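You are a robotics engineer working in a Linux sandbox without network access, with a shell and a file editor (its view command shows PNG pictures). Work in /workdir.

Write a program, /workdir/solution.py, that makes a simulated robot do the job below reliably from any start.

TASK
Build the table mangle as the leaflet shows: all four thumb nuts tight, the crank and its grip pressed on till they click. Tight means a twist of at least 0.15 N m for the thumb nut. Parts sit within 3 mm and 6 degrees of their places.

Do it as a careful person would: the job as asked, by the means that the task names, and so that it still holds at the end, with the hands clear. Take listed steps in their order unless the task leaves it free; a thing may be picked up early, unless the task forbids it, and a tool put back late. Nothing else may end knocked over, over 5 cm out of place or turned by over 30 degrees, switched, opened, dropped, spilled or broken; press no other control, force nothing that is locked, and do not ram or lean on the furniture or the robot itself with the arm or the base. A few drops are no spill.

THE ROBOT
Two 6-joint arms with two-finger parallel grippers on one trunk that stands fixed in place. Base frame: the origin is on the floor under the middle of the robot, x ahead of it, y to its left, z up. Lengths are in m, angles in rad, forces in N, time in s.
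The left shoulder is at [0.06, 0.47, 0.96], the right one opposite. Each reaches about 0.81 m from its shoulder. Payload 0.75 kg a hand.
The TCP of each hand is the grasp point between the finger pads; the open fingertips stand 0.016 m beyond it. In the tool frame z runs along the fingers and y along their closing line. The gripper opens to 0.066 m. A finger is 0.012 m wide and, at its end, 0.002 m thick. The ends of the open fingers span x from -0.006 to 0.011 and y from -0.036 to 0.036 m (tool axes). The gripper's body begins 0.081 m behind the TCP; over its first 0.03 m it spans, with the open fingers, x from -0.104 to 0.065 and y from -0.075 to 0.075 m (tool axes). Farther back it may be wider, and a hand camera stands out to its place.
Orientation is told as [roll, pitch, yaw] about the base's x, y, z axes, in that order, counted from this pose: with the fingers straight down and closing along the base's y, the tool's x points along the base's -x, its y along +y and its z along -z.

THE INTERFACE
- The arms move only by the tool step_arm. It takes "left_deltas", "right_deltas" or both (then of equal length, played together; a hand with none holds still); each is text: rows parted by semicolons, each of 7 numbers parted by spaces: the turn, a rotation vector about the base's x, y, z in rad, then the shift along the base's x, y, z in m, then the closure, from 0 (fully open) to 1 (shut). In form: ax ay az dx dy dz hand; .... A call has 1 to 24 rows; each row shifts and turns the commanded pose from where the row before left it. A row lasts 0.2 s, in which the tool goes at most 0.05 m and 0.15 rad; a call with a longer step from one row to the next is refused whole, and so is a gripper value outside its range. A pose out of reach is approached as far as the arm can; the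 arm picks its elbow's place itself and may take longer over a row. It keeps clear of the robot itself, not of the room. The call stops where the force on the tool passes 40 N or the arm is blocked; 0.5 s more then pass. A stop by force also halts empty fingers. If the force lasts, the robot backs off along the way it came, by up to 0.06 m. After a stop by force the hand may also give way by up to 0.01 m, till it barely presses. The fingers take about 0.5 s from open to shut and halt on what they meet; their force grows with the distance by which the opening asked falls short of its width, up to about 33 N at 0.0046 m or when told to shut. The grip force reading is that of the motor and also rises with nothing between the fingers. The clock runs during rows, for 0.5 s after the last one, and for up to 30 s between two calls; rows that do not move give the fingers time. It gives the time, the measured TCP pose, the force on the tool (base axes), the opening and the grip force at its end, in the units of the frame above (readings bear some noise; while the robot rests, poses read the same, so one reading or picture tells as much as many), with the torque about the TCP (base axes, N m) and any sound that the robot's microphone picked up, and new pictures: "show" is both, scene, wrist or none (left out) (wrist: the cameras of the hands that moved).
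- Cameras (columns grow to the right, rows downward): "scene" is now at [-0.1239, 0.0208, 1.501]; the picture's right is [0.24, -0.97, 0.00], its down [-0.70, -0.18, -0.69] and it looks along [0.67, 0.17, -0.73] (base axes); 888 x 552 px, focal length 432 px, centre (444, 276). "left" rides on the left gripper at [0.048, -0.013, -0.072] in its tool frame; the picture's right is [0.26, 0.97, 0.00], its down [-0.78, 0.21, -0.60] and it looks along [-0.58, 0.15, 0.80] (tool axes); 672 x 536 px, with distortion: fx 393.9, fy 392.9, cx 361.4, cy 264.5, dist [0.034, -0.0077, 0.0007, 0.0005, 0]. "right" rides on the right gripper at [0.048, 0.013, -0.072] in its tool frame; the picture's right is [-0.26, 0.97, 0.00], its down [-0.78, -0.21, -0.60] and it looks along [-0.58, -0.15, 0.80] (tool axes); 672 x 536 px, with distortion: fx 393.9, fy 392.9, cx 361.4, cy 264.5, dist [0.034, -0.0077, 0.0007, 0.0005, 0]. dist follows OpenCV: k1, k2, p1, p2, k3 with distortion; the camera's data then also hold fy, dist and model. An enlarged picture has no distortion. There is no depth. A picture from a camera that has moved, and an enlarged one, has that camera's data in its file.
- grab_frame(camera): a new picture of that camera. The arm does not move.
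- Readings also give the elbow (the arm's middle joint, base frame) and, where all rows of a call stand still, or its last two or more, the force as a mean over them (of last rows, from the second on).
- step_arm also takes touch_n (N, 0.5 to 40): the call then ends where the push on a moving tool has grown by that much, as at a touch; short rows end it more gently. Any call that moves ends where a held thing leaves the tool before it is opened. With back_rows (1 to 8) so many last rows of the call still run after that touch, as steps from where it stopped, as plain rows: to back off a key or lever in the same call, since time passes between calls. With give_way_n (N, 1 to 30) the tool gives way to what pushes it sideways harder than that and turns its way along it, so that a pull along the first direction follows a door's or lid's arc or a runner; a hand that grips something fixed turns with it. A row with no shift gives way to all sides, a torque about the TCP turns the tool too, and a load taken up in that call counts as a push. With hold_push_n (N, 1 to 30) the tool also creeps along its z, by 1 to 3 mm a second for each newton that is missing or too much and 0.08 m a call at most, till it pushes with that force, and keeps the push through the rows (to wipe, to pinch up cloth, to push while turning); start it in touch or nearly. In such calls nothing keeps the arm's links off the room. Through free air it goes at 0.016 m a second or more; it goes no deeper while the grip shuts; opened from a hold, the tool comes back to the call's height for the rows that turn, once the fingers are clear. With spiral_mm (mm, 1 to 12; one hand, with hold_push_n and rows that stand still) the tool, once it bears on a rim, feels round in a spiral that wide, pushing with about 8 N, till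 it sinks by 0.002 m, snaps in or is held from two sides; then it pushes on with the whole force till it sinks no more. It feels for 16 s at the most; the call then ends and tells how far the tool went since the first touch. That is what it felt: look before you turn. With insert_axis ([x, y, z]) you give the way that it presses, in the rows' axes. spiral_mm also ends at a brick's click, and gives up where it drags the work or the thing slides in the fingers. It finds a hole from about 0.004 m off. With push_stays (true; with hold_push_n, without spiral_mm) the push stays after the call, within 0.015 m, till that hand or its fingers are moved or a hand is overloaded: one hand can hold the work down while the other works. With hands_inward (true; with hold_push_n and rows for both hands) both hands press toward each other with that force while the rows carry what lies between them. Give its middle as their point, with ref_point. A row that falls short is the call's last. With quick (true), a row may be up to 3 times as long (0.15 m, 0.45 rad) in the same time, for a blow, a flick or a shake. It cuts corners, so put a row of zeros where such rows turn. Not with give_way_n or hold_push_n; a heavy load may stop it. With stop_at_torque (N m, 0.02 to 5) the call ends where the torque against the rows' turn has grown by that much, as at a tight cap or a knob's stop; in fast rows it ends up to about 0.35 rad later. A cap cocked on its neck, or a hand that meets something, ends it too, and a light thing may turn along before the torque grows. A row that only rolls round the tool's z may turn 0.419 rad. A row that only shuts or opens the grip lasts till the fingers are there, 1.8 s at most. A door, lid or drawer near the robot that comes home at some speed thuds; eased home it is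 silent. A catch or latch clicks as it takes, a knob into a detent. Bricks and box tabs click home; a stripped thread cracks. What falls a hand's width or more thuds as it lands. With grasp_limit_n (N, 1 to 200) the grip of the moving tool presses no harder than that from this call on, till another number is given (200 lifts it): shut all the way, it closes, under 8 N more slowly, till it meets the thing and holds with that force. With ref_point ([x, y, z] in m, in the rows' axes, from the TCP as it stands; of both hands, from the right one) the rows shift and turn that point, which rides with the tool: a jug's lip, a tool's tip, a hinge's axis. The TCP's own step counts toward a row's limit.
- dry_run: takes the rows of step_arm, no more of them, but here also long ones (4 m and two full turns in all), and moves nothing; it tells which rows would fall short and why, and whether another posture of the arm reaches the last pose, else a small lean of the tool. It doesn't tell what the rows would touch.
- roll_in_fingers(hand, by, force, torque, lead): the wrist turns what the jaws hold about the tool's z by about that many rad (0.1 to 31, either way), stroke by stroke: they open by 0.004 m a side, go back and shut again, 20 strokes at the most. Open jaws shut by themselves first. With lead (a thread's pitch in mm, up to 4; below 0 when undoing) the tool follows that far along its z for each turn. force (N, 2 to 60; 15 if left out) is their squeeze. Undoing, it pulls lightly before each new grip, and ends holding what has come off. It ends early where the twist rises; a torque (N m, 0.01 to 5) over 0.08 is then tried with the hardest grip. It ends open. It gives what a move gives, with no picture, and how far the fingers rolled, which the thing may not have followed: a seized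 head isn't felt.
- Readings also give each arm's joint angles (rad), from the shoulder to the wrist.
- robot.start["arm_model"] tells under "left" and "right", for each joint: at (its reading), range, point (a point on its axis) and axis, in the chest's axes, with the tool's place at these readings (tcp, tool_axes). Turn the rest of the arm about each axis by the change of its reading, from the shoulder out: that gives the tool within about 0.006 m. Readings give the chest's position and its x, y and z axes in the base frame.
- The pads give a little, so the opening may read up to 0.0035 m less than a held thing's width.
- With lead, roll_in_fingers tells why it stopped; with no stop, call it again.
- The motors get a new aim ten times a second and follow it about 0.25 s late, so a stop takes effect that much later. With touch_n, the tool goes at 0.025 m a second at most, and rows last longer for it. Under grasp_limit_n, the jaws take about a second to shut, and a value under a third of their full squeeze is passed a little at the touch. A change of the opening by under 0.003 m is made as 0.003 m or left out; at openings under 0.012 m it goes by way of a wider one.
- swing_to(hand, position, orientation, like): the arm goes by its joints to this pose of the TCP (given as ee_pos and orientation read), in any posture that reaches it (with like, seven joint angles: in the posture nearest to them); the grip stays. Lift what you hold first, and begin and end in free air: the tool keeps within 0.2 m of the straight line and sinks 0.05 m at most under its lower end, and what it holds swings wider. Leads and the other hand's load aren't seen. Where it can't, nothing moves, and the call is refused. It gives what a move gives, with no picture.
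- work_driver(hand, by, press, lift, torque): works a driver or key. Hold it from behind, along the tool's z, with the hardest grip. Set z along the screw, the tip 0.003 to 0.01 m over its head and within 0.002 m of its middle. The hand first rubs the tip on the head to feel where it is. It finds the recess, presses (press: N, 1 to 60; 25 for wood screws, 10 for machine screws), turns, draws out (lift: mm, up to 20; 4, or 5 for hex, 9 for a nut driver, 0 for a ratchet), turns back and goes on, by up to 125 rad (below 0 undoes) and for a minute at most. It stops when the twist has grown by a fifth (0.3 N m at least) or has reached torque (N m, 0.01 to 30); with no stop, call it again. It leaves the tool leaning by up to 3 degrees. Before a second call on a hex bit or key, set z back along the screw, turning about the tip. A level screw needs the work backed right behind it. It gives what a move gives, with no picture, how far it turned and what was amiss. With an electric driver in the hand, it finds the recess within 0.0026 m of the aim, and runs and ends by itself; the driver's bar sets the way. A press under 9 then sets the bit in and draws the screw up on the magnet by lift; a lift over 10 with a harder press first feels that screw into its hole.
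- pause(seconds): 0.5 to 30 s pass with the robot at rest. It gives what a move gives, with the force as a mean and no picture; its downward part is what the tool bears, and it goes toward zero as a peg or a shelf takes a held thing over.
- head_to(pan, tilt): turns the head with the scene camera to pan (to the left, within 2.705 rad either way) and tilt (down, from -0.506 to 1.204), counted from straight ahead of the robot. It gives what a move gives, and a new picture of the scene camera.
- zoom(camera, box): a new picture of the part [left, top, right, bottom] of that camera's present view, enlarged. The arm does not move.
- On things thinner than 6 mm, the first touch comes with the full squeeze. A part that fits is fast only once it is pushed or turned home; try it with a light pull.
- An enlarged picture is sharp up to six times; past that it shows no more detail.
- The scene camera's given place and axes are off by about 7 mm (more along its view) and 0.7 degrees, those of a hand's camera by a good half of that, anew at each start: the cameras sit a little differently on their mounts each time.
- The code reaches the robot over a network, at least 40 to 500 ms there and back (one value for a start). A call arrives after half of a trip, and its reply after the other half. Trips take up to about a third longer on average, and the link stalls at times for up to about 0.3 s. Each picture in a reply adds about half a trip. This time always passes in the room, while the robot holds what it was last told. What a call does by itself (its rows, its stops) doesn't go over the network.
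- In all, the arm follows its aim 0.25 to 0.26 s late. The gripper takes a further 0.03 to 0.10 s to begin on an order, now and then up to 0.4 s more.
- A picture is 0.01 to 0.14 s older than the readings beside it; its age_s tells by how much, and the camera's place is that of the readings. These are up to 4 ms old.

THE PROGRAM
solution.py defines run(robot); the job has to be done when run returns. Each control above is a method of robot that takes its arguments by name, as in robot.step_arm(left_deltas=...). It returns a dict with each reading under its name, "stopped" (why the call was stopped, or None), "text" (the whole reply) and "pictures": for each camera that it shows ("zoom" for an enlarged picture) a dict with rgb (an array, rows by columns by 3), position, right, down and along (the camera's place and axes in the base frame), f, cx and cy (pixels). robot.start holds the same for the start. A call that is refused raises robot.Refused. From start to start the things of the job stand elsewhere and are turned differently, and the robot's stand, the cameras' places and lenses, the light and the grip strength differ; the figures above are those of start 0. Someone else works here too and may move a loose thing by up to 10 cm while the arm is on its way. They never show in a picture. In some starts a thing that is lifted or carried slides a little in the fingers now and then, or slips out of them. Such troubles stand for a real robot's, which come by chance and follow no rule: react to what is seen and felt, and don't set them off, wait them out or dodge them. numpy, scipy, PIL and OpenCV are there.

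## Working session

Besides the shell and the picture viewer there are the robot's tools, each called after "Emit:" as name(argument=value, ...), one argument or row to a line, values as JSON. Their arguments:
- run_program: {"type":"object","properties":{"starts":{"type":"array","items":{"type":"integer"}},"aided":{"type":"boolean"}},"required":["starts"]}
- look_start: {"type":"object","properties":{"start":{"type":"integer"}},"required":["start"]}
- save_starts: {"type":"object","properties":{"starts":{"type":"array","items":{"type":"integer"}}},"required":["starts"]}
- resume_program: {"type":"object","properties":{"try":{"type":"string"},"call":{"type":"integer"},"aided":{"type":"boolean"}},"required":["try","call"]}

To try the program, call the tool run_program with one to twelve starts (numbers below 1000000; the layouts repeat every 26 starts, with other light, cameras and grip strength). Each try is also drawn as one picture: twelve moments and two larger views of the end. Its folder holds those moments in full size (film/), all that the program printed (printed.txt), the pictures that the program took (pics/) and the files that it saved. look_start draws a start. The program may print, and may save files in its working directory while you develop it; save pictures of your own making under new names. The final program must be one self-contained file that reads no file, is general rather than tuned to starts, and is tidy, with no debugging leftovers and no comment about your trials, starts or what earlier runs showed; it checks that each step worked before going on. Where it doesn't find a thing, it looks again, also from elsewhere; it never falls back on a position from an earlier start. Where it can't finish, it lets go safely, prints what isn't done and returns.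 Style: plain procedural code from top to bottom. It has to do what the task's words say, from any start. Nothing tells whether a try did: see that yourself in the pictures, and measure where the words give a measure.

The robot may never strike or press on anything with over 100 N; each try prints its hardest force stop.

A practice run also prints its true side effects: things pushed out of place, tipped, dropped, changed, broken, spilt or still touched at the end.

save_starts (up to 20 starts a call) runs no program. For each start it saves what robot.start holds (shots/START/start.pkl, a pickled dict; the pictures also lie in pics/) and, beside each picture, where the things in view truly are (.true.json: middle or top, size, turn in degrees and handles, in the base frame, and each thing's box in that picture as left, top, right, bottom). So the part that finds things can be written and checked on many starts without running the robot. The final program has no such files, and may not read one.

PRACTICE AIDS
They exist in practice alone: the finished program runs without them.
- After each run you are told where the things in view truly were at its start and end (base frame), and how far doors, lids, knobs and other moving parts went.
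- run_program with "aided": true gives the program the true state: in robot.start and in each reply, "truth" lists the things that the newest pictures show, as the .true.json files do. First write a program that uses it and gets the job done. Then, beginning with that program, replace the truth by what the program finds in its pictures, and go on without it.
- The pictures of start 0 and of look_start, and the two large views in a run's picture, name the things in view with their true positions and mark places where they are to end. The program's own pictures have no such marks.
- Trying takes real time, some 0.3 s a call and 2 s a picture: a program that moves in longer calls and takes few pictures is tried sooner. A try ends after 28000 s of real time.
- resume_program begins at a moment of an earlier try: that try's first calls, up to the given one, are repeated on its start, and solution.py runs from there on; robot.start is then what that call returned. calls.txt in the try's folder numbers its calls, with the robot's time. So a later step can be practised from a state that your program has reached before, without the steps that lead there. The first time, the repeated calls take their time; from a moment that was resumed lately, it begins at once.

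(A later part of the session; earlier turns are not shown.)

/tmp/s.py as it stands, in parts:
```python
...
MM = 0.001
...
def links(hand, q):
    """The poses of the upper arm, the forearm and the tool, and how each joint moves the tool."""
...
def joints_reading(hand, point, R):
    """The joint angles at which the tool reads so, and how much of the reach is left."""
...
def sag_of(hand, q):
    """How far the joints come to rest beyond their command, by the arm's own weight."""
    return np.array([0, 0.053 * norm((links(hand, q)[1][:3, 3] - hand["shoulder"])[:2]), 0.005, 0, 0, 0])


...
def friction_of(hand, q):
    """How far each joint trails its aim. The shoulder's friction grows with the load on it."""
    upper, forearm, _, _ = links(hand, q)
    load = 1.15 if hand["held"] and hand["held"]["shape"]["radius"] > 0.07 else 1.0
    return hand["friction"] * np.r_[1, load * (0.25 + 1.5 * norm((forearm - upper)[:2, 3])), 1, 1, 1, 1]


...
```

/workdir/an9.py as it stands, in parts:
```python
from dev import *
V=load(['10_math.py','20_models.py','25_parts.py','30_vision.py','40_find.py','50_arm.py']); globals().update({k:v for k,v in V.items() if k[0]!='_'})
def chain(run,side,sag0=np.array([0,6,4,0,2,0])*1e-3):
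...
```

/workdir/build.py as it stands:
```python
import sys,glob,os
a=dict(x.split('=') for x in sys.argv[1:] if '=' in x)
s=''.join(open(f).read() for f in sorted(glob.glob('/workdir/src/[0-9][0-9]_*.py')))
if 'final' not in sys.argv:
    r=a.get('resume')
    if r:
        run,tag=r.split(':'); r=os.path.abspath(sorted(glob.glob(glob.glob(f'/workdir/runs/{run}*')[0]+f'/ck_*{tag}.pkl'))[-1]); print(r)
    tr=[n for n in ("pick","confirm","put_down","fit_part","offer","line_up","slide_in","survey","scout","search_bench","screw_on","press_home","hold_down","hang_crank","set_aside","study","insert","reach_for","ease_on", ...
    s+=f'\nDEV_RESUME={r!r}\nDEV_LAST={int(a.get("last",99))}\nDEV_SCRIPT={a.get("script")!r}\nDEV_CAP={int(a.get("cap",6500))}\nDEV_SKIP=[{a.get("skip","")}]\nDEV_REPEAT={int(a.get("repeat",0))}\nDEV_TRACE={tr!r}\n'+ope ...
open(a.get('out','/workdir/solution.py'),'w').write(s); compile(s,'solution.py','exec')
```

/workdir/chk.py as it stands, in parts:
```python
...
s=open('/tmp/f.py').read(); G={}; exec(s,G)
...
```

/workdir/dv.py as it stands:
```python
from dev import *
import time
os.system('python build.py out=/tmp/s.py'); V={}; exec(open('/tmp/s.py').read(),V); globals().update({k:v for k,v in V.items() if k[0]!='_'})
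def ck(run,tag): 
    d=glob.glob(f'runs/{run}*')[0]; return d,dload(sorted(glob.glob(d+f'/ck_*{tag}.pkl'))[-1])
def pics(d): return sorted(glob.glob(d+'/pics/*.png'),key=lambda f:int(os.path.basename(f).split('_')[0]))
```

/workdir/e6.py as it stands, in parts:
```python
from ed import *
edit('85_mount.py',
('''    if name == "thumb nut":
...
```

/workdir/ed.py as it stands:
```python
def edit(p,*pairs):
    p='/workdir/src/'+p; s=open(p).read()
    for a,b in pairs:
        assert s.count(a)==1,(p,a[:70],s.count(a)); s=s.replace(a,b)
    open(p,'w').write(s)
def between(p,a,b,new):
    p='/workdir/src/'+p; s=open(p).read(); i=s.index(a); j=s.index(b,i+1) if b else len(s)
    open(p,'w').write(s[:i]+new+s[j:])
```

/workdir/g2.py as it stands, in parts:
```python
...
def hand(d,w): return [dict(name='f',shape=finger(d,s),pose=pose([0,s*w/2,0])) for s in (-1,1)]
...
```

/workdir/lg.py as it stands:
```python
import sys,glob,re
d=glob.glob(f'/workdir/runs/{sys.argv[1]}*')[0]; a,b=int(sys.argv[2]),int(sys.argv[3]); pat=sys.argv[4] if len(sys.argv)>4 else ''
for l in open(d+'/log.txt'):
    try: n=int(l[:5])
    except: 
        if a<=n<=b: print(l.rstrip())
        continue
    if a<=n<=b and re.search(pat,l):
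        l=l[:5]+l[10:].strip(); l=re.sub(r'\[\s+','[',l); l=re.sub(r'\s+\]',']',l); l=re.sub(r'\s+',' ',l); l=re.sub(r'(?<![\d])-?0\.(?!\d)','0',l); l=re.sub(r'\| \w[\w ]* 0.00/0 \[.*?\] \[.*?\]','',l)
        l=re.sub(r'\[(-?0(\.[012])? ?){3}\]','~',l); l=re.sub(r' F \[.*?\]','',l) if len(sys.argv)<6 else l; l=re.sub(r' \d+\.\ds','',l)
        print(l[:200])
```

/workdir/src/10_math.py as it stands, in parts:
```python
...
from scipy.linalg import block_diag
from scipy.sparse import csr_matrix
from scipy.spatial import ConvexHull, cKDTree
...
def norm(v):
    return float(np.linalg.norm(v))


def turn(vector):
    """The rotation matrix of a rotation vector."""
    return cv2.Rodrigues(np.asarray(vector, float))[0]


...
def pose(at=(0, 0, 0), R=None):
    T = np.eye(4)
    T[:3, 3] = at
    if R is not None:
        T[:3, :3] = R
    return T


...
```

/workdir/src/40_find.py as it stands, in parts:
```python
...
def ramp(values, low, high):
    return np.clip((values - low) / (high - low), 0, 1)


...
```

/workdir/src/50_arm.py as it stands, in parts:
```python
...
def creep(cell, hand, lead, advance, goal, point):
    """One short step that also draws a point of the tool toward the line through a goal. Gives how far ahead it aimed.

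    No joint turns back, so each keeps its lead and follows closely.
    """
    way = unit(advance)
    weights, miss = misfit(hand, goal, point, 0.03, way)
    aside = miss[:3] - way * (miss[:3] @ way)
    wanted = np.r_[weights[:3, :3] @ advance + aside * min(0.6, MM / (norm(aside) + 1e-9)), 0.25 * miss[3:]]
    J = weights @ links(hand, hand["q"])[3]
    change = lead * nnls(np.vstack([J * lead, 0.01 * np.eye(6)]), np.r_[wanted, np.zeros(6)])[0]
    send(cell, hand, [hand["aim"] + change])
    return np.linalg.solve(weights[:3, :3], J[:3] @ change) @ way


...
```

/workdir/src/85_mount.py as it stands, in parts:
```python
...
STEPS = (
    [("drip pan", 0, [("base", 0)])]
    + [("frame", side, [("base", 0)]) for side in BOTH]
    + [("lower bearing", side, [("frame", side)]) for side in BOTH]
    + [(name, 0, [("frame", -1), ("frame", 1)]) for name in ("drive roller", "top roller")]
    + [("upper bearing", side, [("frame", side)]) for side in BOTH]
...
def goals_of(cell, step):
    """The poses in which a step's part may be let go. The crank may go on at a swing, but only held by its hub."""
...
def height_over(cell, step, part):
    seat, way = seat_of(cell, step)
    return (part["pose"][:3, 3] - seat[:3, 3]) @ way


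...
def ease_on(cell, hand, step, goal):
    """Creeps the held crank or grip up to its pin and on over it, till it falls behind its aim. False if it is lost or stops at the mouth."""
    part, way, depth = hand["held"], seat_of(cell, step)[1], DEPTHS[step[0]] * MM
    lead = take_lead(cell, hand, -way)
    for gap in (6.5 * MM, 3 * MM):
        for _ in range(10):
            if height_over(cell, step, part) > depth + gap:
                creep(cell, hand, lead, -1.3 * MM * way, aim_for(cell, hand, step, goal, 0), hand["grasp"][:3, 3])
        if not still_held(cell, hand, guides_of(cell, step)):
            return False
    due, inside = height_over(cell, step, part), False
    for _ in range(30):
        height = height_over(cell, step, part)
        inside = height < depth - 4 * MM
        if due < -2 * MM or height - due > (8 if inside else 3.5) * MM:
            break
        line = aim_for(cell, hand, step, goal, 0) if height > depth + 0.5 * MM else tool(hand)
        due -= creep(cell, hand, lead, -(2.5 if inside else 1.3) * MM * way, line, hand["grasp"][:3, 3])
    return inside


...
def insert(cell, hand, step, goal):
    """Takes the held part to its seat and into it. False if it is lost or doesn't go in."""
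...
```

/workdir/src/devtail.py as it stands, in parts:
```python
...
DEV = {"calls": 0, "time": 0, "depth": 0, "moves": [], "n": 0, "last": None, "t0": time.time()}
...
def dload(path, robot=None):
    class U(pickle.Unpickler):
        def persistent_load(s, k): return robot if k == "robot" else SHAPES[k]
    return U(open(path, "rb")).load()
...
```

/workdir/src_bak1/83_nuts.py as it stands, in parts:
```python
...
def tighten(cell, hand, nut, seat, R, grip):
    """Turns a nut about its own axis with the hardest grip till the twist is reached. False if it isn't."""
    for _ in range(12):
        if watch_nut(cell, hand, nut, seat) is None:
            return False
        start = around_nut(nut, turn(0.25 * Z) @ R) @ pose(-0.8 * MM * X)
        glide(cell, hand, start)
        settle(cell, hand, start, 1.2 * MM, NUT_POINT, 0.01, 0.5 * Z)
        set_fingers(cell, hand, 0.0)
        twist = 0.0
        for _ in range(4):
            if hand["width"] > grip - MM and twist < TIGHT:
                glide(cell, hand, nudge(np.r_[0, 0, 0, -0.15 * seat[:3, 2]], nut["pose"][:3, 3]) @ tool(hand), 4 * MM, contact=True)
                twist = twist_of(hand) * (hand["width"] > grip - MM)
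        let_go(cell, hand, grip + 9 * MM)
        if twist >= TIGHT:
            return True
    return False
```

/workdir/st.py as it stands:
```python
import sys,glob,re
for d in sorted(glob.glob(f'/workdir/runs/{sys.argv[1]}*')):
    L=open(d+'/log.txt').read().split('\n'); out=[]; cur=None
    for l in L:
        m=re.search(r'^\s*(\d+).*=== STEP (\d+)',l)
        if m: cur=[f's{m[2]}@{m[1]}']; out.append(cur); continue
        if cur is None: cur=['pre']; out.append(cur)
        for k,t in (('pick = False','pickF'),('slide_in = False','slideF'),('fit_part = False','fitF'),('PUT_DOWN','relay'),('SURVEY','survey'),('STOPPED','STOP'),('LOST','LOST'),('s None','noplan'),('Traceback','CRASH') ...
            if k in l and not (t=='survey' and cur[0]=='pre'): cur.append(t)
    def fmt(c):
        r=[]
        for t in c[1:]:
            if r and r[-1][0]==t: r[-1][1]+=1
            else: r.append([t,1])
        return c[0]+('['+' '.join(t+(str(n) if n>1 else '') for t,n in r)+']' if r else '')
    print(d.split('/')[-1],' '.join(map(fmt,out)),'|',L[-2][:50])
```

```bash
cd /workdir && sed -i 's/^from scipy.sparse import csr_matrix/from scipy.optimize import nnls\nfrom scipy.sparse import csr_matrix/' src/10_math.py && python chk.py | grep -v "unused local\|undefined top"; python lg.py 035_start274 1054 1300 "OFFER|plan|SLIDE_IN" | cut -c1-170 | head; cat > w72.py <<'E'
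from dv import *
d=glob.glob('runs/035_start274*')[0]; call=int(sys.argv[1])
f=[f for f in sorted(glob.glob(d+'/lk/*.pkl')) if int(f[-8:-4])>=call][0]; L=dload(f); cell,hand=L['cell'],L['hand']; rng=np.random.default_rng(1)
V['dlog']=lambda *a:print(*a) if a[0].startswith(('creep','TRIAL','push','ease')) else 0
V['still_held']=lambda *a:True
class Sim:
    def __init__(s): s.q=hand['q'].copy(); s.cmd=links(hand,hand['aim']-sag_of(hand,hand['aim']))[2]; s.f=friction_of(hand,s.q)*rng.uniform(.8,1.25,6)
    def step_arm(s,**k):
        for row in k[hand['side']+'_deltas'].split(';'):
            v=np.round(np.array(row.split(),float),4); s.cmd=pose(s.cmd[:3,3]+v[3:6],turn(v[:3])@s.cmd[:3,:3]); a=joints_reading(hand,s.cmd[:3,3],s.cmd[:3,:3])[0]; a=a+sag_of(hand,a)
            f=s.f+rng.normal(0,.0007,6); s.q=np.clip(s.q,a-f,a+f)
        T=links(hand,s.q)[2]; sd=hand['side']
        return {'stopped':None,sd+'_joint angles':np.insert(np.round(s.q,3),2,0),sd+'_ee_pos':np.round(T[:3,3]+cell['origin'],4),sd+'_grip_width':hand['width'],sd+'_contact_force':[0,0,0],sd+'_wrist_torque':[0,0,0]}
cell['robot']=Sim(); step=STEPS[16]; DEV['index']=16; V['DEV_REPEAT']=int(sys.argv[2])
goal=min(goals_of(cell,step),key=lambda g:norm(g['pose'][:3,:3]-hand['held']['pose'][:3,:3]))
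print(V['push_on'](cell,hand,step,goal))
E
python w72.py 1150 0; rm -rf ov lk log.txt
```

```text
unused []
2647 lines
1054 plan crank [-212.5 21.7 44.4] [-23.3 -65.9 -89.2] left cost 12.8 n2 w22 z@pick [2. 3. -9.] z@stop [2. -2. -10.] [-158.4 -162. 11.]
1066 plan crank [-288.5 220.8 35.6] [-47.7 -25.6 168.9] left cost 5.9 n1 w22 z@pick [-4. -1. -9.] z@stop [8. 3. -5.] goal
1083 plan crank [273.8 287.9 -4.] [-94.3 100.6 -55.] None
1086 plan crank [273.8 287.9 -4.] [-94.3 100.6 -55.] None
1109 plan crank [1.7 -347.6 0.1] [-63. 77.3 -78.1] right cost 3.4 n1 w22 z@pick [5. -2. -9.] z@stop [3. 9. -4.] goal
1126 plan crank [2.3 -350.3 43.1] [-61.1 79.1 -81.7] right cost 3.1 n1 w22 z@pick [4. -2. -9.] z@stop [3. 9. -4.] goal
1130 OFFER
1164 SLIDE_IN
1192 OFFER
1214 SLIDE_IN
creep 1.2 [  0.  -27.5   2.8] [ 0.8 -0.   0.1] [0 0 0]
creep 1.3 [ -0.1 -25.8   3.5] [ 0.7 -0.   0.1] [0 0 0]
creep 1.2 [  0.6 -24.7   4.6] [ 0.6 -0.  -0. ] [0 0 0]
creep 1.2 [  1.1 -23.1   6.6] [ 0.8 -0.  -0. ] [0 0 0]
creep 1.2 [  0.7 -22.    5.3] [ 0.6 -0.  -0.1] [0 0 0]
creep 1.2 [  0.6 -20.4   4.5] [ 0.5 -0.  -0.1] [0 0 0]
creep 1.2 [  0.1 -19.4   3.2] [ 0.4 -0.  -0.2] [0 0 0]
creep 1.2 [  0.9 -18.6   2.3] [ 0.4 -0.  -0.2] [0 0 0]
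creep 1.3 [  0.  -16.9   1.2] [ 0.3 -0.  -0.2] [0 0 0]
creep 1.3 [  0.5 -15.6   1.4] [ 0.5 -0.  -0.2] [0 0 0]
creep 1.3 [ -0.5 -13.8   1.7] [ 0.4 -0.  -0.2] [0 0 0]
creep 2.4 [ -0.2 -11.8   1.2] [ 0.4 -0.  -0.2] [0 0 0]
creep 2.4 [ 0.1 -9.5  0.8] [ 0.5 -0.  -0.3] [0 0 0]
creep 2.4 [ 0.3 -7.4  0.9] [ 0.5 -0.  -0.4] [0 0 0]
creep 2.4 [ 0.7 -5.   1. ] [ 0.6 -0.  -0.4] [0 0 0]
creep 2.4 [ 0.  -1.8  1.8] [ 0.7 -0.  -0.4] [0 0 0]
creep 2.4 [-0.1  0.2  1.1] [ 0.7 -0.  -0.4] [0 0 0]
creep 2.4 [0.2 2.5 0.9] [ 0.8 -0.  -0.5] [0 0 0]
ease_on = True
push 4 [ -10.2 -129.    81.9] [0 0 0] 
push 8 [ -16.7 -120.3   86.4] [0 0 0] 
push 13 [ -26.9 -108.    92.5] [0 0 0] 
creep 1.3 [  0.9 -31.    3. ] [ 0.  -0.  -0.4] [0 0 0]
creep 1.3 [ -0.3 -29.2   2.2] [ 0.  -0.  -0.2] [0 0 0]
creep 1.3 [ -0.  -28.    1.4] [ 0.1 -0.  -0.2] [0 0 0]
creep 1.3 [ -0.7 -26.5   0.6] [ 0.1 -0.  -0.1] [0 0 0]
creep 1.2 [  0.7 -25.7   0.6] [ 0.  -0.  -0.3] [0 0 0]
creep 1.3 [ -0.  -24.4  -0.1] [ 0.1 -0.  -0.2] [0 0 0]
creep 1.3 [  0.1 -22.8   0.2] [ 0.1 -0.  -0.3] [0 0 0]
creep 1.3 [ -0.7 -20.9   0.6] [ 0.2 -0.  -0.1] [0 0 0]
creep 1.2 [ -0.9 -20.2  -1.5] [ 0.  -0.  -0.1] [0 0 0]
creep 1.2 [  0.3 -19.3   0.2] [ 0.2 -0.  -0.2] [0 0 0]
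creep 1.3 [ -0.9 -17.4   0.3] [ 0.2 -0.  -0.1] [0 0 0]
creep 1.3 [ -0.5 -16.1  -0.5] [ 0.2 -0.  -0.2] [0 0 0]
creep 1.3 [ -0.1 -15.4  -0.5] [ 0.3 -0.  -0.2] [0 0 0]
creep 1.3 [  0.2 -13.8   0.9] [ 0.4 -0.  -0.3] [0 0 0]
creep 2.4 [  0.3 -11.9  -0.6] [ 0.3 -0.  -0.4] [0 0 0]
creep 2.4 [-0.4 -9.2 -1. ] [ 0.4 -0.  -0.3] [0 0 0]
creep 2.4 [ 0.3 -6.6  0.6] [ 0.5 -0.  -0.4] [0 0 0]
creep 2.4 [ 0.2 -4.2  0.3] [ 0.6 -0.  -0.5] [0 0 0]
creep 2.4 [ 0.7 -2.1  0.9] [ 0.6 -0.  -0.6] [0 0 0]
creep 2.4 [-0.4  0.9 -0.5] [ 0.6 -0.  -0.5] [0 0 0]
creep 2.4 [ 1.1  2.3 -0. ] [ 0.7 -0.  -0.7] [0 0 0]
ease_on = True
push 4 [  -8.9 -129.9   80.8] [0 0 0] 
push 8 [ -14.8 -122.    85. ] [0 0 0] 
push 13 [ -24.5 -110.6   90.6] [0 0 0] 
creep 1.3 [ -1.5 -27.3   0.8] [ 0.1 -0.   0.5] [0 0 0]
creep 1.2 [  0.2 -26.8   0.7] [ 0.1 -0.   0.2] [0 0 0]
creep 1.3 [ -0.2 -25.1   1.5] [ 0.1 -0.   0.3] [0 0 0]
creep 1.3 [ -0.8 -24.7  -1.4] [-0.1  0.   0.2] [0 0 0]
creep 1.3 [ -0.  -22.6   1.1] [ 0.1 -0.   0.2] [0 0 0]
creep 1.3 [ -0.1 -21.5  -0.5] [ 0.1 -0.   0.1] [0 0 0]
creep 1.3 [ -0.6 -20.1  -0.6] [0.  0.  0.1] [0 0 0]
creep 1.3 [ -0.7 -18.5   0.2] [ 0.2 -0.   0.1] [0 0 0]
creep 1.3 [ -0.5 -16.9   0.7] [ 0.2 -0.   0. ] [0 0 0]
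creep 1.3 [  0.3 -16.5  -0.1] [ 0.2 -0.  -0.1] [0 0 0]
creep 1.3 [ -0.7 -14.1   0.4] [ 0.2 -0.   0.1] [0 0 0]
creep 1.3 [ -0.4 -13.4  -1.1] [ 0.1 -0.  -0. ] [0 0 0]
creep 2.4 [ -0.3 -11.   -0.9] [ 0.2 -0.  -0.1] [0 0 0]
creep 2.4 [-0.9 -8.   0.4] [ 0.4 -0.  -0.1] [0 0 0]
creep 2.4 [-0.2 -5.9  0.8] [ 0.5 -0.  -0.2] [0 0 0]
creep 2.4 [ 0.  -3.7 -0.2] [ 0.5 -0.  -0.2] [0 0 0]
creep 2.4 [-0.3 -1.4 -0.4] [ 0.5 -0.  -0.2] [0 0 0]
creep 2.4 [-0.8  1.3 -0.5] [ 0.6 -0.  -0.2] [0 0 0]
creep 2.4 [0.6 3.3 0.2] [ 0.7 -0.  -0.4] [0 0 0]
ease_on = True
push 4 [ -10.3 -129.    80. ] [0 0 0] 
push 8 [ -17.5 -120.5   83.6] [0 0 0] 
push 13 [ -27.3 -109.    89.1] [0 0 0] 
creep 1.3 [  1.6 -29.2   0.3] [-0.  0. -0.] [0 0 0]
creep 1.3 [  0.2 -27.4   0.7] [-0.   0.   0.1] [0 0 0]
creep 1.3 [  0.6 -25.9   1.4] [ 0.1 -0.   0. ] [0 0 0]
creep 1.3 [  1.  -24.7   1.4] [ 0.2 -0.   0.1] [0 0 0]
creep 1.3 [  0.  -22.9   0.5] [ 0.1 -0.   0.1] [0 0 0]
creep 1.2 [  1.1 -22.1   0. ] [ 0.1 -0.  -0.1] [0 0 0]
creep 1.3 [  1.3 -21.5  -0.7] [ 0.  -0.  -0.2] [0 0 0]
creep 1.3 [  0.3 -20.   -0.5] [ 0.1 -0.  -0.1] [0 0 0]
creep 1.3 [  0.6 -18.2   1.1] [ 0.2 -0.  -0.1] [0 0 0]
creep 1.3 [ -0.5 -16.4   0.2] [ 0.2 -0.   0. ] [0 0 0]
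creep 1.3 [ -0.2 -15.5   0.7] [ 0.3 -0.  -0. ] [0 0 0]
creep 1.3 [  0.8 -14.4   1.2] [ 0.3 -0.  -0.1] [0 0 0]
creep 1.3 [  0.7 -12.8   1.5] [ 0.4 -0.  -0.2] [0 0 0]
creep 2.4 [  0.1 -10.9   0.1] [ 0.3 -0.  -0.1] [0 0 0]
creep 2.4 [ 0.7 -8.7  0. ] [ 0.3 -0.  -0.3] [0 0 0]
creep 2.4 [-0.3 -5.6 -0.6] [ 0.4 -0.  -0.2] [0 0 0]
creep 2.4 [ 0.4 -3.7 -0.1] [ 0.5 -0.  -0.3] [0 0 0]
creep 2.4 [ 1.  -1.3  1.2] [ 0.6 -0.  -0.4] [0 0 0]
creep 2.4 [0.9 1.4 1.1] [ 0.8 -0.  -0.4] [0 0 0]
creep 2.4 [0.6 3.7 0.3] [ 0.7 -0.  -0.4] [0 0 0]
ease_on = True
push 4 [ -10.4 -128.6   79.9] [0 0 0] 
push 8 [ -16.9 -120.6   83.6] [0 0 0] 
push 13 [ -26.5 -109.6   88.4] [0 0 0] 
creep 1.3 [ -1.2 -28.2   1.4] [ 0.  -0.   0.1] [0 0 0]
creep 1.3 [ -0.6 -26.9   3.1] [ 0.1 -0.   0.1] [0 0 0]
creep 1.3 [ -0.5 -26.3   1.2] [-0.   0.  -0.1] [0 0 0]
creep 1.3 [ -0.7 -24.5   2.3] [ 0.2 -0.   0. ] [0 0 0]
creep 1.3 [ -1.6 -22.6   1.3] [ 0.1 -0.   0.1] [0 0 0]
creep 1.3 [ -0.9 -21.7   1.6] [ 0.1 -0.  -0. ] [0 0 0]
creep 1.3 [ -1.7 -20.2  -0.4] [ 0. -0.  0.] [0 0 0]
creep 1.3 [ -0.4 -19.3   1.5] [ 0.2 -0.  -0.1] [0 0 0]
creep 1.3 [ -1.2 -18.    0.2] [ 0.  -0.  -0.1] [0 0 0]
creep 1.3 [ -0.9 -17.    0.1] [ 0.1 -0.  -0.1] [0 0 0]
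creep 1.3 [ -1.2 -15.4   0.1] [ 0.1 -0.  -0.2] [0 0 0]
creep 1.3 [ -0.8 -14.    1. ] [ 0.2 -0.  -0.2] [0 0 0]
creep 1.3 [ -2.  -11.8   1.1] [ 0.3 -0.  -0. ] [0 0 0]
creep 2.4 [ -1.6 -10.2   0.3] [ 0.3 -0.  -0.1] [0 0 0]
creep 2.4 [-0.9 -8.4 -0.4] [ 0.2 -0.  -0.2] [0 0 0]
creep 2.4 [-1.2 -5.4  0.7] [ 0.4 -0.  -0.2] [0 0 0]
creep 2.4 [-1.5 -2.7  0.4] [ 0.4 -0.  -0.2] [0 0 0]
creep 2.4 [-0.7 -1.2 -0.3] [ 0.5 -0.  -0.3] [0 0 0]
creep 2.4 [-0.5  1.5  1. ] [ 0.6 -0.  -0.5] [0 0 0]
creep 2.4 [-1.4  4.1 -0.3] [ 0.6 -0.  -0.4] [0 0 0]
ease_on = True
push 4 [ -11.9 -128.3   79.9] [0 0 0] 
push 8 [ -17.8 -120.7   84. ] [0 0 0] 
push 13 [ -27.5 -109.7   88.9] [0 0 0] 
creep 1.3 [  1.1 -29.5  -1. ] [-0.  0. -0.] [0 0 0]
creep 1.3 [  0.3 -28.   -0.4] [-0.  0.  0.] [0 0 0]
creep 1.3 [  0.2 -26.    1.3] [ 0.1 -0.   0.1] [0 0 0]
creep 1.3 [ -0.9 -23.5   1.1] [ 0.2 -0.   0.2] [0 0 0]
creep 1.2 [  0.1 -23.4  -1.1] [ 0.1 -0.   0.1] [0 0 0]
creep 1.3 [  0.4 -21.7  -0.4] [ 0.2 -0.  -0. ] [0 0 0]
creep 1.3 [  0.7 -20.7  -0.1] [ 0.2 -0.  -0. ] [0 0 0]
creep 1.3 [ -0.8 -19.1  -2.5] [ 0.1 -0.  -0. ] [0 0 0]
creep 1.2 [  0.6 -18.4  -1.1] [ 0.2 -0.  -0.2] [0 0 0]
creep 1.3 [  0.6 -16.9  -0.6] [ 0.2 -0.  -0.2] [0 0 0]
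creep 1.3 [  0.9 -16.3  -1.3] [ 0.2 -0.  -0.2] [0 0 0]
creep 1.3 [  0.3 -14.3  -1.5] [ 0.2 -0.  -0.2] [0 0 0]
creep 1.3 [  1.  -13.5  -1.3] [ 0.3 -0.  -0.2] [0 0 0]
creep 2.4 [  0.7 -10.9  -1. ] [ 0.4 -0.  -0.2] [0 0 0]
creep 2.4 [ 0.5 -8.2 -1. ] [ 0.4 -0.  -0.2] [0 0 0]
creep 2.4 [ 0.  -5.6 -1.4] [ 0.4 -0.  -0.2] [0 0 0]
creep 2.4 [ 0.3 -3.3 -1.7] [ 0.5 -0.  -0.3] [0 0 0]
creep 2.4 [ 0.9 -1.2 -1.1] [ 0.6 -0.  -0.4] [0 0 0]
creep 2.4 [ 1.2  1.2 -0.9] [ 0.6 -0.  -0.5] [0 0 0]
creep 2.4 [-0.4  4.1 -1.8] [ 0.7 -0.  -0.4] [0 0 0]
ease_on = True
push 4 [ -10.5 -128.9   77.8] [0 0 0] 
push 8 [ -16.5 -121.6   81.3] [0 0 0] 
push 13 [ -25.8 -110.9   86.4] [0 0 0] 
creep 1.3 [  0.2 -28.2   1.3] [ 0.1 -0.   0.1] [0 0 0]
creep 1.3 [  1.  -26.9   3. ] [ 0.2 -0.   0. ] [0 0 0]
creep 1.3 [  0.6 -25.7   1.8] [ 0.2 -0.  -0. ] [0 0 0]
creep 1.3 [  0.6 -24.4   1.8] [ 0.2 -0.   0. ] [0 0 0]
creep 1.3 [  1.2 -23.6   1.8] [ 0.2 -0.  -0.1] [0 0 0]
creep 1.3 [ -0.6 -20.7   1.8] [ 0.2 -0.   0.1] [0 0 0]
creep 1.2 [ -0.2 -19.9   0.9] [ 0.2 -0.  -0. ] [0 0 0]
creep 1.2 [  1.2 -19.2   1.4] [ 0.2 -0.  -0.1] [0 0 0]
creep 1.3 [  0.4 -17.7   1. ] [ 0.2 -0.  -0.1] [0 0 0]
creep 1.3 [  0.9 -17.1  -0.2] [ 0.1 -0.  -0.2] [0 0 0]
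creep 1.3 [  0.2 -15.    0.6] [ 0.2 -0.  -0.1] [0 0 0]
creep 1.3 [  0.5 -13.9   0.3] [ 0.2 -0.  -0.2] [0 0 0]
creep 2.4 [  0.7 -11.8  -0. ] [ 0.2 -0.  -0.2] [0 0 0]
creep 2.4 [ 0.4 -8.7  1.4] [ 0.4 -0.  -0.2] [0 0 0]
creep 2.4 [ 0.5 -6.5  0.7] [ 0.4 -0.  -0.3] [0 0 0]
creep 2.4 [ 0.9 -4.9 -0.2] [ 0.4 -0.  -0.4] [0 0 0]
creep 2.4 [ 0.9 -2.2  0.1] [ 0.5 -0.  -0.4] [0 0 0]
creep 2.4 [1.2 0.2 0.5] [ 0.6 -0.  -0.4] [0 0 0]
creep 2.4 [1.3 2.5 0.4] [ 0.6 -0.  -0.5] [0 0 0]
ease_on = True
push 4 [  -9.4 -130.4   79.6] [0 0 0] 
push 8 [ -16.  -123.    82.8] [0 0 0] 
push 13 [ -25.2 -112.4   87.6] [0 0 0] 
push_on = False
False
```

```bash
cd /workdir && python - <<'E'
from ed import *
edit('50_arm.py',('''    wanted = np.r_[weights[:3, :3] @ advance + aside * min(0.6, MM / (norm(aside) + 1e-9)), 0.25 * miss[3:]]
''','''    pace = 1 - 0.9 * ramp(norm(aside), MM, 2.5 * MM)
    wanted = np.r_[pace * weights[:3, :3] @ advance + aside * min(0.5, 1.8 * MM / (norm(aside) + 1e-9)), 0.25 * miss[3:]]
'''))
edit('85_mount.py',('''        for _ in range(10):
            if height_over(cell, step, part) > depth + gap:''','''        for _ in range(12):
            if height_over(cell, step, part) > depth + gap:'''),
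('''    for _ in range(30):
        height = height_over''','''    for _ in range(36):
        height = height_over'''))
E
python w72.py 1150 4 | grep -v push | awk '/TRIAL|ease/{print; next} {gsub(/[\[\]]/," "); if (n++<75) printf "(%s %s %s) ", $3,$4,$5}' | head -12; rm -rf ov lk log.txt; python w6.py 2>&1 | tail -3 | cut -c1-200
```

```text
(0. -27.5 2.6) (-0.3 -27.1 2.1) (0.1 -27.1 2.1) (0.5 -26.4 3.1) (0.2 -26.2 3.) (0.3 -25.6 3.2) (-0.1 -25.6 1.5) (0.5 -25.3 0.5) (-0.2 -23.6 0.3) (0.3 -22.3 0.3) (-0.8 -20.5 0.4) (-0.3 -19.7 0.) (0.1 -18.5 -0.4) (0.1 -17.4 -0.1) (0.4 -16.1 -0.1) (-0.2 -14.1 0.7) (-0.5 -13.2 -0.1) (-0.1 -10.9 -0.2) ease_on = True
TRIAL crank True [ -0.9 -10.3  -0.2]
(0.3 -27.9 1.5) (-0.1 -26.8 2.5) (0.3 -25.9 3.9) (0.4 -25.8 4.1) (0.3 -25.4 4.4) (-0.3 -25. 2.5) (-0.1 -24.9 1.7) (0.1 -24.5 0.4) (0.8 -24.1 0.) (-0.3 -22.1 -0.2) (-0.5 -20.3 0.9) (0.3 -19.5 -0.5) (0.3 -18.6 0.) (0.7 -16.8 1.5) (-0.6 -15.4 -0.2) (-0.3 -14.2 0.5) (0.2 -13.5 -0.4) (0.5 -10.9 0.7) ease_on = True
TRIAL crank True [  0.5 -10.9   0.7]
(1. -28.7 1.6) (0.3 -27.7 2.1) (0.8 -27.4 2.9) (-0.1 -26.7 2.9) (0.3 -26.4 3.5) (0. -26.2 3.4) (0.7 -26.1 2.2) (0.3 -26.2 0.5) (0. -24.6 0.6) (-0.8 -22.6 0.9) (-0.8 -21.9 -1.3) (0.2 -21.4 0.3) (-0.8 -19.6 0.3) (-0.1 -18.2 -0.6) (0.3 -17.6 -0.6) (0.8 -16. 0.8) (0.8 -15.2 -0.6) (0.1 -13.5 -0.9) (0.7 -11. 0.4) (0.7 -8.6 0.1) ease_on = True
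TRIAL crank True [ 0.7 -8.6  0.1]
(0.3 -28.6 1.2) (0.4 -27.8 1.7) (0.9 -27.6 2.3) (-0.1 -26.6 2.4) (0.1 -25.7 3.7) (0.5 -25.5 4.3) (-0.3 -25.2 2.5) (0.1 -25.1 0.8) (-0.4 -23.9 -0.3) (-0.6 -21.9 1.6) (0.4 -21.9 0.4) (0.9 -21.2 0.5) (-0.8 -19.8 -1.1) (0.4 -18.8 0.3) (-0. -17.9 -0.8) (0.2 -16.8 -0.2) (-0.6 -14.9 -0.1) (-0. -14. -0.7) (0.1 -11.3 -0.2) ease_on = True
TRIAL crank True [-0.4 -9.  -1.2]
ease_on = True
ease_on = True
ease_on = True
ease_on = True
    ~~~~~~~~~~^^^^^^^^^^^^^^
  File "lib", line 884, in find_parts
TypeError: list indices must be integers or slices, not str
```

```bash
cd /workdir && python build.py skip=12,13,14,15 repeat=5 cap=4300 && python chk.py | grep -v "unused local\|undefined top"
```

```text
unused []
2648 lines
```

Emit:
run_program(
  starts=[289,300,292,286],
)

```text
start 289: the program ran to its end; ended at 1630 s after 1183 calls; force stops 0; side effects: none; picture: runs/038_start289/film.png
truly, at the start (base frame, m): drip pan middle [0.468, 0.025, 0.76], turned -90.0 degrees; side frame middle [0.463, 0.505, 0.829], turned -90.0 degrees; lower bearing middle [0.256, 0.616, 0.761], turned -127.0 degrees; upper bearing middle [0.278, 0.505, 0.766], turned -90.0 degrees; rubber buffer middle [0.368, -0.045, 0.759], turned -7.0 degrees; side frame middle [0.463, 0.58, 0.829], turned -90.0 degrees; lower bearing middle [0.39, 0.609, 0.761], turned -55.0 degrees; upper bearing middle [0.373, 0.555, 0.766], turned -85.0 degrees; rubber buffer middle [0.325, -0.008, 0.759], turned -145.0 degrees; drive roller middle [0.267, 0.24, 0.774], turned 0.0 degrees; top roller middle [0.337, 0.25, 0.774], turned 0.0 degrees; top bar middle [0.378, 0.43, 0.763], turned 0.0 degrees; thumb nut middle [0.239, -0.09, 0.757],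 turned 75.0 degrees; thumb nut middle [0.373, 0.063, 0.757], turned -62.0 degrees; thumb nut middle [0.283, -0.032, 0.757], turned -90.0 degrees; thumb nut middle [0.385, -0.095, 0.757], turned 128.0 degrees
truly, at the end (base frame, m): drip pan middle [0.457, 0.251, 0.776], turned -90.0 degrees; side frame middle [0.458, 0.155, 0.845], turned -90.0 degrees; lower bearing middle [0.458, 0.346, 0.813], turned -90.0 degrees; upper bearing middle [0.458, 0.156, 0.882], turned -90.0 degrees; rubber buffer middle [0.458, 0.346, 0.899], turned 90.0 degrees; side frame middle [0.458, 0.346, 0.845], turned -90.0 degrees; lower bearing middle [0.457, 0.156, 0.813], turned -90.0 degrees; upper bearing middle [0.458, 0.347, 0.883], turned -90.0 degrees; rubber buffer middle [0.458, 0.156, 0.898], turned -89.0 degrees; drive roller middle [0.457, 0.243, 0.826], turned 0.0 degrees; top roller middle [0.459, 0.253, 0.866], turned 0.0 degrees; top bar middle [0.459, 0.251, 0.922], turned -90.0 degrees; thumb nut middle [0.239, -0.09, 0.757], turned 75.0 degrees; thumb nut middle [0.373, 0.063, 0.757], turned -62.0 degrees; thumb nut middle [0.283, -0.032, 0.757], turned -90.0 degrees; thumb nut middle [0.385, -0.095, 0.757], turned 128.0 degrees
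AMISS []

start 300: the program ran to its end; ended at 1802 s after 1109 calls; force stops 0; side effects: none; picture: runs/038_start300/film.png
truly, at the start (base frame, m): drip pan middle [0.518, -0.025, 0.76], turned -90.0 degrees; side frame middle [0.513, 0.455, 0.829], turned -90.0 degrees; lower bearing middle [0.595, 0.476, 0.756], turned -104.0 degrees; upper bearing middle [0.32, 0.448, 0.766], turned 171.0 degrees; rubber buffer middle [0.432, 0.005, 0.759], turned -6.0 degrees; side frame middle [0.513, 0.53, 0.829], turned -90.0 degrees; lower bearing middle [0.418, 0.465, 0.761], turned 149.0 degrees; upper bearing middle [0.301, 0.555, 0.766], turned -179.0 degrees; rubber buffer middle [0.324, -0.073, 0.759], turned -37.0 degrees; drive roller middle [0.317, 0.19, 0.774], turned 0.0 degrees; top roller middle [0.387, 0.2, 0.774], turned 0.0 degrees; top bar middle [0.428, 0.38, 0.763], turned 0.0 degrees; thumb nut middle [0.413, -0.106, 0.757], turned -1.0 degrees; thumb nut middle [0.398, -0.162, 0.757], turned 165.0 degrees; thumb nut middle [0.325, -0.009, 0.757], turned -154.0 degrees; thumb nut middle [0.337, -0.182, 0.75], turned 8.0 degrees
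truly, at the end (base frame, m): drip pan middle [0.509, 0.201, 0.776], turned -90.0 degrees; side frame middle [0.508, 0.297, 0.845], turned -90.0 degrees; lower bearing middle [0.509, 0.297, 0.813], turned -90.0 degrees; upper bearing middle [0.508, 0.298, 0.883], turned 90.0 degrees; rubber buffer middle [0.508, 0.298, 0.899], turned 90.0 degrees; side frame middle [0.509, 0.106, 0.845], turned -90.0 degrees; lower bearing middle [0.51, 0.107, 0.813], turned -90.0 degrees; upper bearing middle [0.509, 0.106, 0.882], turned -90.0 degrees; rubber buffer middle [0.509, 0.106, 0.898], turned 90.0 degrees; drive roller middle [0.509, 0.194, 0.826], turned 0.0 degrees; top roller middle [0.508, 0.203, 0.866], turned 0.0 degrees; top bar middle [0.51, 0.201, 0.922], turned -90.0 degrees; thumb nut middle [0.413, -0.106, 0.757], turned -1.0 degrees; thumb nut middle [0.398, -0.162, 0.757], turned 165.0 degrees; thumb nut middle [0.325, -0.009, 0.757], turned -153.0 degrees; thumb nut middle [0.337, -0.182, 0.75], turned 8.0 degrees
AMISS ['the buffer seems to sit off its place']

start 292: the program ran to its end; ended at 1996 s after 1333 calls; force stops 2, the hardest at 40 N; side effects: none; picture: runs/038_start292/film.png
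truly, at the start (base frame, m): drip pan middle [0.518, 0.075, 0.76], turned -90.0 degrees; side frame middle [0.513, 0.555, 0.829], turned -90.0 degrees; lower bearing middle [0.377, 0.564, 0.761], turned 120.0 degrees; upper bearing middle [0.419, 0.642, 0.766], turned -98.0 degrees; rubber buffer middle [0.35, 0.123, 0.759], turned -109.0 degrees; side frame middle [0.513, 0.63, 0.829], turned -90.0 degrees; lower bearing middle [0.442, 0.578, 0.761], turned 28.0 degrees; upper bearing middle [0.295, 0.607, 0.766], turned 171.0 degrees; rubber buffer middle [0.287, 0.046, 0.759], turned 30.0 degrees; drive roller middle [0.317, 0.29, 0.774], turned 0.0 degrees; top roller middle [0.387, 0.3, 0.774], turned 0.0 degrees; top bar middle [0.428, 0.48, 0.763], turned 0.0 degrees; thumb nut middle [0.378, 0.038, 0.757], turned 148.0 degrees; thumb nut middle [0.427, 0.02, 0.757], turned 88.0 degrees; thumb nut middle [0.334, -0.025, 0.757], turned -118.0 degrees; thumb nut middle [0.286, 0.136, 0.757], turned 74.0 degrees
truly, at the end (base frame, m): drip pan middle [0.508, 0.301, 0.776], turned -90.0 degrees; side frame middle [0.508, 0.205, 0.845], turned -90.0 degrees; lower bearing middle [0.508, 0.206, 0.813], turned 90.0 degrees; upper bearing middle [0.508, 0.206, 0.882], turned -90.0 degrees; rubber buffer middle [0.508, 0.397, 0.899], turned -90.0 degrees; side frame middle [0.508, 0.396, 0.845], turned -90.0 degrees; lower bearing middle [0.509, 0.396, 0.813], turned 90.0 degrees; upper bearing middle [0.508, 0.397, 0.883], turned 90.0 degrees; rubber buffer middle [0.508, 0.206, 0.898], turned 91.0 degrees; drive roller middle [0.507, 0.293, 0.826], turned 0.0 degrees; top roller middle [0.509, 0.302, 0.866], turned 0.0 degrees; top bar middle [0.509,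 0.301, 0.922], turned -90.0 degrees; thumb nut middle [0.378, 0.038, 0.757], turned 148.0 degrees; thumb nut middle [0.427, 0.02, 0.757], turned 88.0 degrees; thumb nut middle [0.334, -0.025, 0.757], turned -118.0 degrees; thumb nut middle [0.286, 0.136, 0.757], turned 74.0 degrees
AMISS []

start 286: the program ran to its end; ended at 2396 s after 1908 calls; force stops 1, the hardest at 40 N; side effects: mangle grip is still touched; picture: runs/038_start286/film.png
truly, at the start (base frame, m): drip pan middle [0.618, -0.075, 0.76], turned -90.0 degrees; side frame middle [0.613, 0.405, 0.829], turned -90.0 degrees; lower bearing middle [0.541, 0.471, 0.761], turned 23.0 degrees; upper bearing middle [0.445, 0.404, 0.766], turned -168.0 degrees; rubber buffer middle [0.473, -0.047, 0.759], turned 48.0 degrees; side frame middle [0.613, 0.48, 0.829], turned -90.0 degrees; lower bearing middle [0.488, 0.474, 0.761], turned -94.0 degrees; upper bearing middle [0.428, 0.48, 0.766], turned -90.0 degrees; rubber buffer middle [0.533, -0.072, 0.759], turned 163.0 degrees; drive roller middle [0.417, 0.14, 0.774], turned 0.0 degrees; top roller middle [0.487, 0.15, 0.774], turned 0.0 degrees; top bar middle [0.528, 0.33, 0.763], turned 0.0 degrees; thumb nut middle [0.394, -0.208, 0.757], turned 5.0 degrees; thumb nut middle [0.524, 0.009, 0.757], turned 42.0 degrees; thumb nut middle [0.503, -0.145, 0.757], turned 124.0 degrees; thumb nut middle [0.394, -0.104, 0.757], turned 98.0 degrees
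truly, at the end (base frame, m): drip pan middle [0.609, 0.152, 0.776], turned -90.0 degrees; side frame middle [0.608, 0.056, 0.845], turned -90.0 degrees; lower bearing middle [0.608, 0.057, 0.813], turned 90.0 degrees; upper bearing middle [0.608, 0.057, 0.883], turned -90.0 degrees; rubber buffer middle [0.608, 0.057, 0.899], turned 91.0 degrees; side frame middle [0.608, 0.247, 0.845], turned -90.0 degrees; upper bearing middle [0.607, 0.247, 0.883], turned 90.0 degrees; drive roller middle [0.608, 0.144, 0.826], turned 0.0 degrees; top roller middle [0.608, 0.152, 0.866], turned 0.0 degrees; top bar middle [0.609, 0.152, 0.922], turned -90.0 degrees; thumb nut middle [0.394, -0.208, 0.757], turned 5.0 degrees; thumb nut middle [0.524, 0.009, 0.757], turned 42.0 degrees; thumb nut middle [0.503, -0.145, 0.757], turned 124.0 degrees; thumb nut middle [0.394, -0.104, 0.757], turned 98.0 degrees; crank middle [0.61, 0.016, 0.802], turned 0.0 degrees; crank grip middle [0.614, -0.035, 0.774], turned 179.0 degrees
CRASH RuntimeError('time cap')
```

```bash
cd /workdir; for s in 289 300 292 286; do python st.py 038_start$s | cut -c1-420; grep -h "TRIAL\|push_on =\|END\|STEP 1[678]\|STOPPED" runs/038_start$s/log.txt | cut -c1-110 | tr -s ' '; done
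```

```text
038_start289 pre s0@24 s1@95 s2@142 s3@183 s4@220 s5@256 s6@324 s7@373[pickF] s8@414[search survey] s9@452 s10@521 s11@605 s16@656[relay] s17@928[hang] s18@1175[hang] | 1183 1629  END real 2996 cpu 271
 656 1014 === STEP 16 ('crank', 0) real 1703 cpu 168
 734 1138 TRIAL crank True [-1.5 -9.7 0.1]
 763 1163 TRIAL crank True [-0.7 -8.9 0.3]
 791 1187 TRIAL crank True [-0.5 -9.4 0.1]
 821 1213 TRIAL crank True [-0.9 -9.6 0.1]
 849 1237 TRIAL crank True [-0.6 -9.2 0.2]
 885 1270 push_on = True
 928 1351 === STEP 17 ('grip', 0) real 2383 cpu 227
 983 1420 TRIAL grip True [ 0.6 -14. 0.3]
1012 1445 TRIAL grip True [ 0.5 -16.4 -0.5]
1044 1475 TRIAL grip True [ 0.5 -14.9 -0.5]
1074 1501 TRIAL grip True [ 0.4 -17. -0.6]
1104 1528 TRIAL grip True [ 0.2 -15.1 0.1]
1143 1564 push_on = True
1175 1610 === STEP 18 finish
1183 1629 END real 2996 cpu 271
038_start300 pre s0@23 s1@87 s2@128 s3@156 s4@186[study] s5@228 s6@282 s7@329 s8@361 s9@395 s10@455 s11@506 s16@555[study search survey study] s17@849[hang] s18@1101[hang] | 1109 1801  END real 3226 cpu 280
 555 1020 === STEP 16 ('crank', 0) real 1621 cpu 151
 632 1188 TRIAL crank True [ 0.8 -12.2 -0.9]
 664 1224 TRIAL crank True [ 0.3 -8.7 -0.2]
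 694 1257 TRIAL crank True [-0. -9.8 -0.4]
 731 1299 TRIAL crank False [ 1.1 -16.4 -1.1]
 769 1341 TRIAL crank True [ 0.1 -8.7 -0.1]
 811 1386 push_on = True
 849 1457 === STEP 17 ('grip', 0) real 2496 cpu 237
 903 1540 TRIAL grip True [ 0.1 -17.3 -0.3]
 932 1571 TRIAL grip True [ 0.6 -15.4 0.4]
 961 1604 TRIAL grip True [ 0.3 -14.7 0.5]
 998 1646 TRIAL grip False [ 0.8 -19.5 -0.3]
1027 1677 TRIAL grip False [ 1.2 -22.2 -0.7]
1067 1721 push_on = True
1101 1783 === STEP 18 finish
1109 1801 END real 3226 cpu 280
038_start292 pre s0@26[unseated fitF STOP2] s1@194 s2@228 s3@260[pickF] s4@299 s5@339 s6@403 s7@467 s8@505 s9@547 s10@612 s11@664 s16@712[study search survey study3 relay] s17@1084[hang] s18@1322[hang] | 1333 1994  END real 3443 cpu 355
 123 211 STOPPED step_arm stopped in row 3 (left hand): the force on the tool passed its limit at 40 N (
 139 230 STOPPED step_arm stopped in row 3 (left hand): the force on the tool passed its limit at 40 N (
 712 1089 === STEP 16 ('crank', 0) real 1785 cpu 172
 847 1429 TRIAL crank False [ -0.6 -16.3 0.2]
 879 1458 TRIAL crank False [ -0.6 -16.7 0.8]
 912 1489 TRIAL crank False [ -0.4 -17. 1. ]
 945 1519 TRIAL crank False [ -0.5 -16.4 0.4]
 973 1545 TRIAL crank True [ -0. -10.6 0.2]
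1039 1609 push_on = True
1084 1714 === STEP 17 ('grip', 0) real 2899 cpu 328
1139 1793 TRIAL grip True [ -1. -13.6 1. ]
1166 1815 TRIAL grip True [ 0. -16.4 0. ]
1194 1839 TRIAL grip True [ -0.7 -15.6 0.3]
1223 1863 TRIAL grip True [ -0. -15.4 0.4]
1254 1889 TRIAL grip True [ -0.6 -13.8 0.8]
1294 1925 push_on = True
1322 1959 === STEP 18 finish
1333 1994 END real 3443 cpu 355
038_start286 pre s0@24[relay] s1@130 s2@160 s3@196 s4@237 s5@278 s6@331 s7@390 s8@437 s9@473 s10@540[relay] s11@629 s16@688[study relay fitF relay hold STOP hold STOP] s17@1784[hang CRASH] | 1908 2396  END real 4303 cpu 352
 688 1102 === STEP 16 ('crank', 0) real 1778 cpu 163
 770 1234 TRIAL crank True [ 0.4 -9.7 -0.2]
 805 1265 TRIAL crank True [ 0.8 -13.3 -0.2]
 882 1341 TRIAL crank False [ -8.2 -40.1 -21.3]
 949 1403 TRIAL crank False [ -9.3 -38.2 -13.5]
1014 1464 TRIAL crank False [ -6.3 -38.7 -13.9]
1434 1847 push_on = False
1494 1922 TRIAL crank False [ 5.2 -18.1 2.7]
1528 1952 TRIAL crank True [ 0.5 -10.9 0.2]
1555 1976 TRIAL crank False [ 1. -16.1 -0.8]
1587 2003 TRIAL crank True [ 0.1 -8.7 -0.5]
1621 2032 TRIAL crank True [ 0.3 -10.6 -0.3]
1663 2068 push_on = True
1733 2174 STOPPED step_arm stopped in row 4 (right hand): the force on the tool passed its limit at 40 N (
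1771 2234 STOPPED step_arm stopped in row 6 (right hand): the arm was blocked (hand on something outside);
1784 2262 === STEP 17 ('grip', 0) real 4033 cpu 335
1842 2337 TRIAL grip True [ 0.2 -16.6 0.3]
1876 2366 TRIAL grip False [ 0.3 -20.9 -0. ]
1907 2393 TRIAL grip False [ 0.4 -22.8 -0.8]
1908 2396 END real 4303 cpu 352
```

```bash
cd /workdir && python lg.py 038_start286 800 900 | cut -c1-175 | grep -v "LINE_UP\|EASE_ON" | awk '/creep/{if(n++%3)next} {print}' | head -70
```

```text
 800 creep 2.3 [2.2 -12.6 -1.] [0.7 0 -0.1] [-18. -22. 10.]
 802 ease_on = True
 805 look r [0.4 -1.2 -0.5] ~ | held 0.70/255 [-0.4 0.3 5.9] [-2.7 -21. 0.6] | drive rol 0.69/153 ~ ~
 805 TRIAL crank True [0.8 -13.3 -0.2]
 806 move r 4 by [0 -13.7 0] miss [0.3 1.5 0.9] C
 807 move r 6 by [-1.6 -0.1 -0.5] miss [-1. 0.6 -0.7]
 809 look r [-0.4 -1.8 -2.5] ~ | held 0.64/255 ~ ~ | drive rol 0.65/156 ~ ~
 814 settle [2.4 -0.4 2.7 -1. -0.3 -2.2] -> 2.1 in 5
 816 look r [-0.2 0.1 -0.5] ~ | held 0.63/255 ~ ~ | drive rol 0.67/156 ~ ~
 821 settle [0.8 1. 0.9 -0.6 -0.7 -1.4] -> 4.5 in 5
 823 look r ~ ~ | held 0.62/255 ~ ~ | drive rol 0.66/160 ~ ~
 828 settle [1.3 1.3 3.7 -0.7 -0.6 -1.3] -> 10.3 in 5
 830 look r [0 -0.1 -0.5] ~ | held 0.64/258 ~ ~ | drive rol 0.64/105 ~ ~
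 835 settle [-1.7 0 -9.6 -0.5 0.7 -0.9] -> 1.3 in 5
 837 look r [0.1 -0.3 -0.1] ~ | held 0.63/255 ~ ~ | drive rol 0.67/155 ~ ~
 837 line_up = True
 839 creep 0.0 [-0.7 -32.3 -6.] [0.3 0 1.4] [-5. -7. 3.]
 842 creep 0.1 [-0.9 -33.2 -3.3] [0.3 0 0.8] [-12. -18. 5.]
 845 creep 0.2 [0.3 -31.7 2.] [0.6 0 0.7] [-1. -2. 3.]
 848 creep 1.0 [-0.5 -31.6 0.5] [0.6 0 0.6] [3. 4. 2.]
 852 look r ~ ~ | held 0.63/258 ~ ~ | drive rol 0.66/156 ~ ~
 853 creep 0.4 [-1.4 -31.3 -1.7] [0.4 0 0.7] [-7. -11. 4.]
 856 creep 0.8 [-0.9 -30.6 0.3] [0.5 0 0.8] [-14. -21. 6.]
 859 creep 1.0 [-1. -29.4 -0.3] [0.5 0 1.1] [3. 4. 0]
 862 creep 0.9 [-0.8 -28.3 1.] [0.8 0 1.2] [-14. -20. 5.]
 866 look r [0.2 -0.4 -0.2] ~ | held 0.61/263 ~ ~ | drive rol 0.69/157 ~ ~
 867 creep -0.0 [-1.3 -29.2 -3.6] [0.5 0 1.4] [-9. -11. 2.]
 870 creep 0.1 [-0.4 -29. 2.2] [0.7 0 0.9] [-5. -8. 3.]
 873 creep 0.2 [-0.2 -29.4 1.8] [1. 0 0.7] [3. 6. 2.]
 876 creep -0.0 [-1.7 -28.8 -3.5] [0.6 0 1.3] [-5. -9. 3.]
 879 creep 1.0 [-0.6 -29.8 0.8] [0.4 0 0.9] [-13. -18. 5.]
 879 ease_on = False
 882 look r [0.1 -1. -0.4] ~ | held 0.65/264 ~ ~ | drive rol 0.78/148 ~ ~
 882 TRIAL crank False [-8.2 -40.1 -21.3]
 884 look r ~ ~ | held 0.65/263 ~ ~ | drive rol 0.78/151 ~ ~
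 886 move r 3 by [8.2 12.2 34.6] miss [-0.1 0.3 3.1]
 890 settle [8.1 3.1 21.3 0.6 -0.2 -0.6] -> 3.3 in 6
 892 look r [0.6 -0.5 -0.5] ~ | held 0.62/255 ~ ~ | drive rol 0.69/158 ~ ~
 897 settle [0.9 1. 3.1 -0.4 -0.2 -1.4] -> 2.5 in 5
 899 look r [0.1 -0.1 -0.3] ~ | held 0.63/255 ~ ~ | drive rol 0.69/156 ~ ~
```

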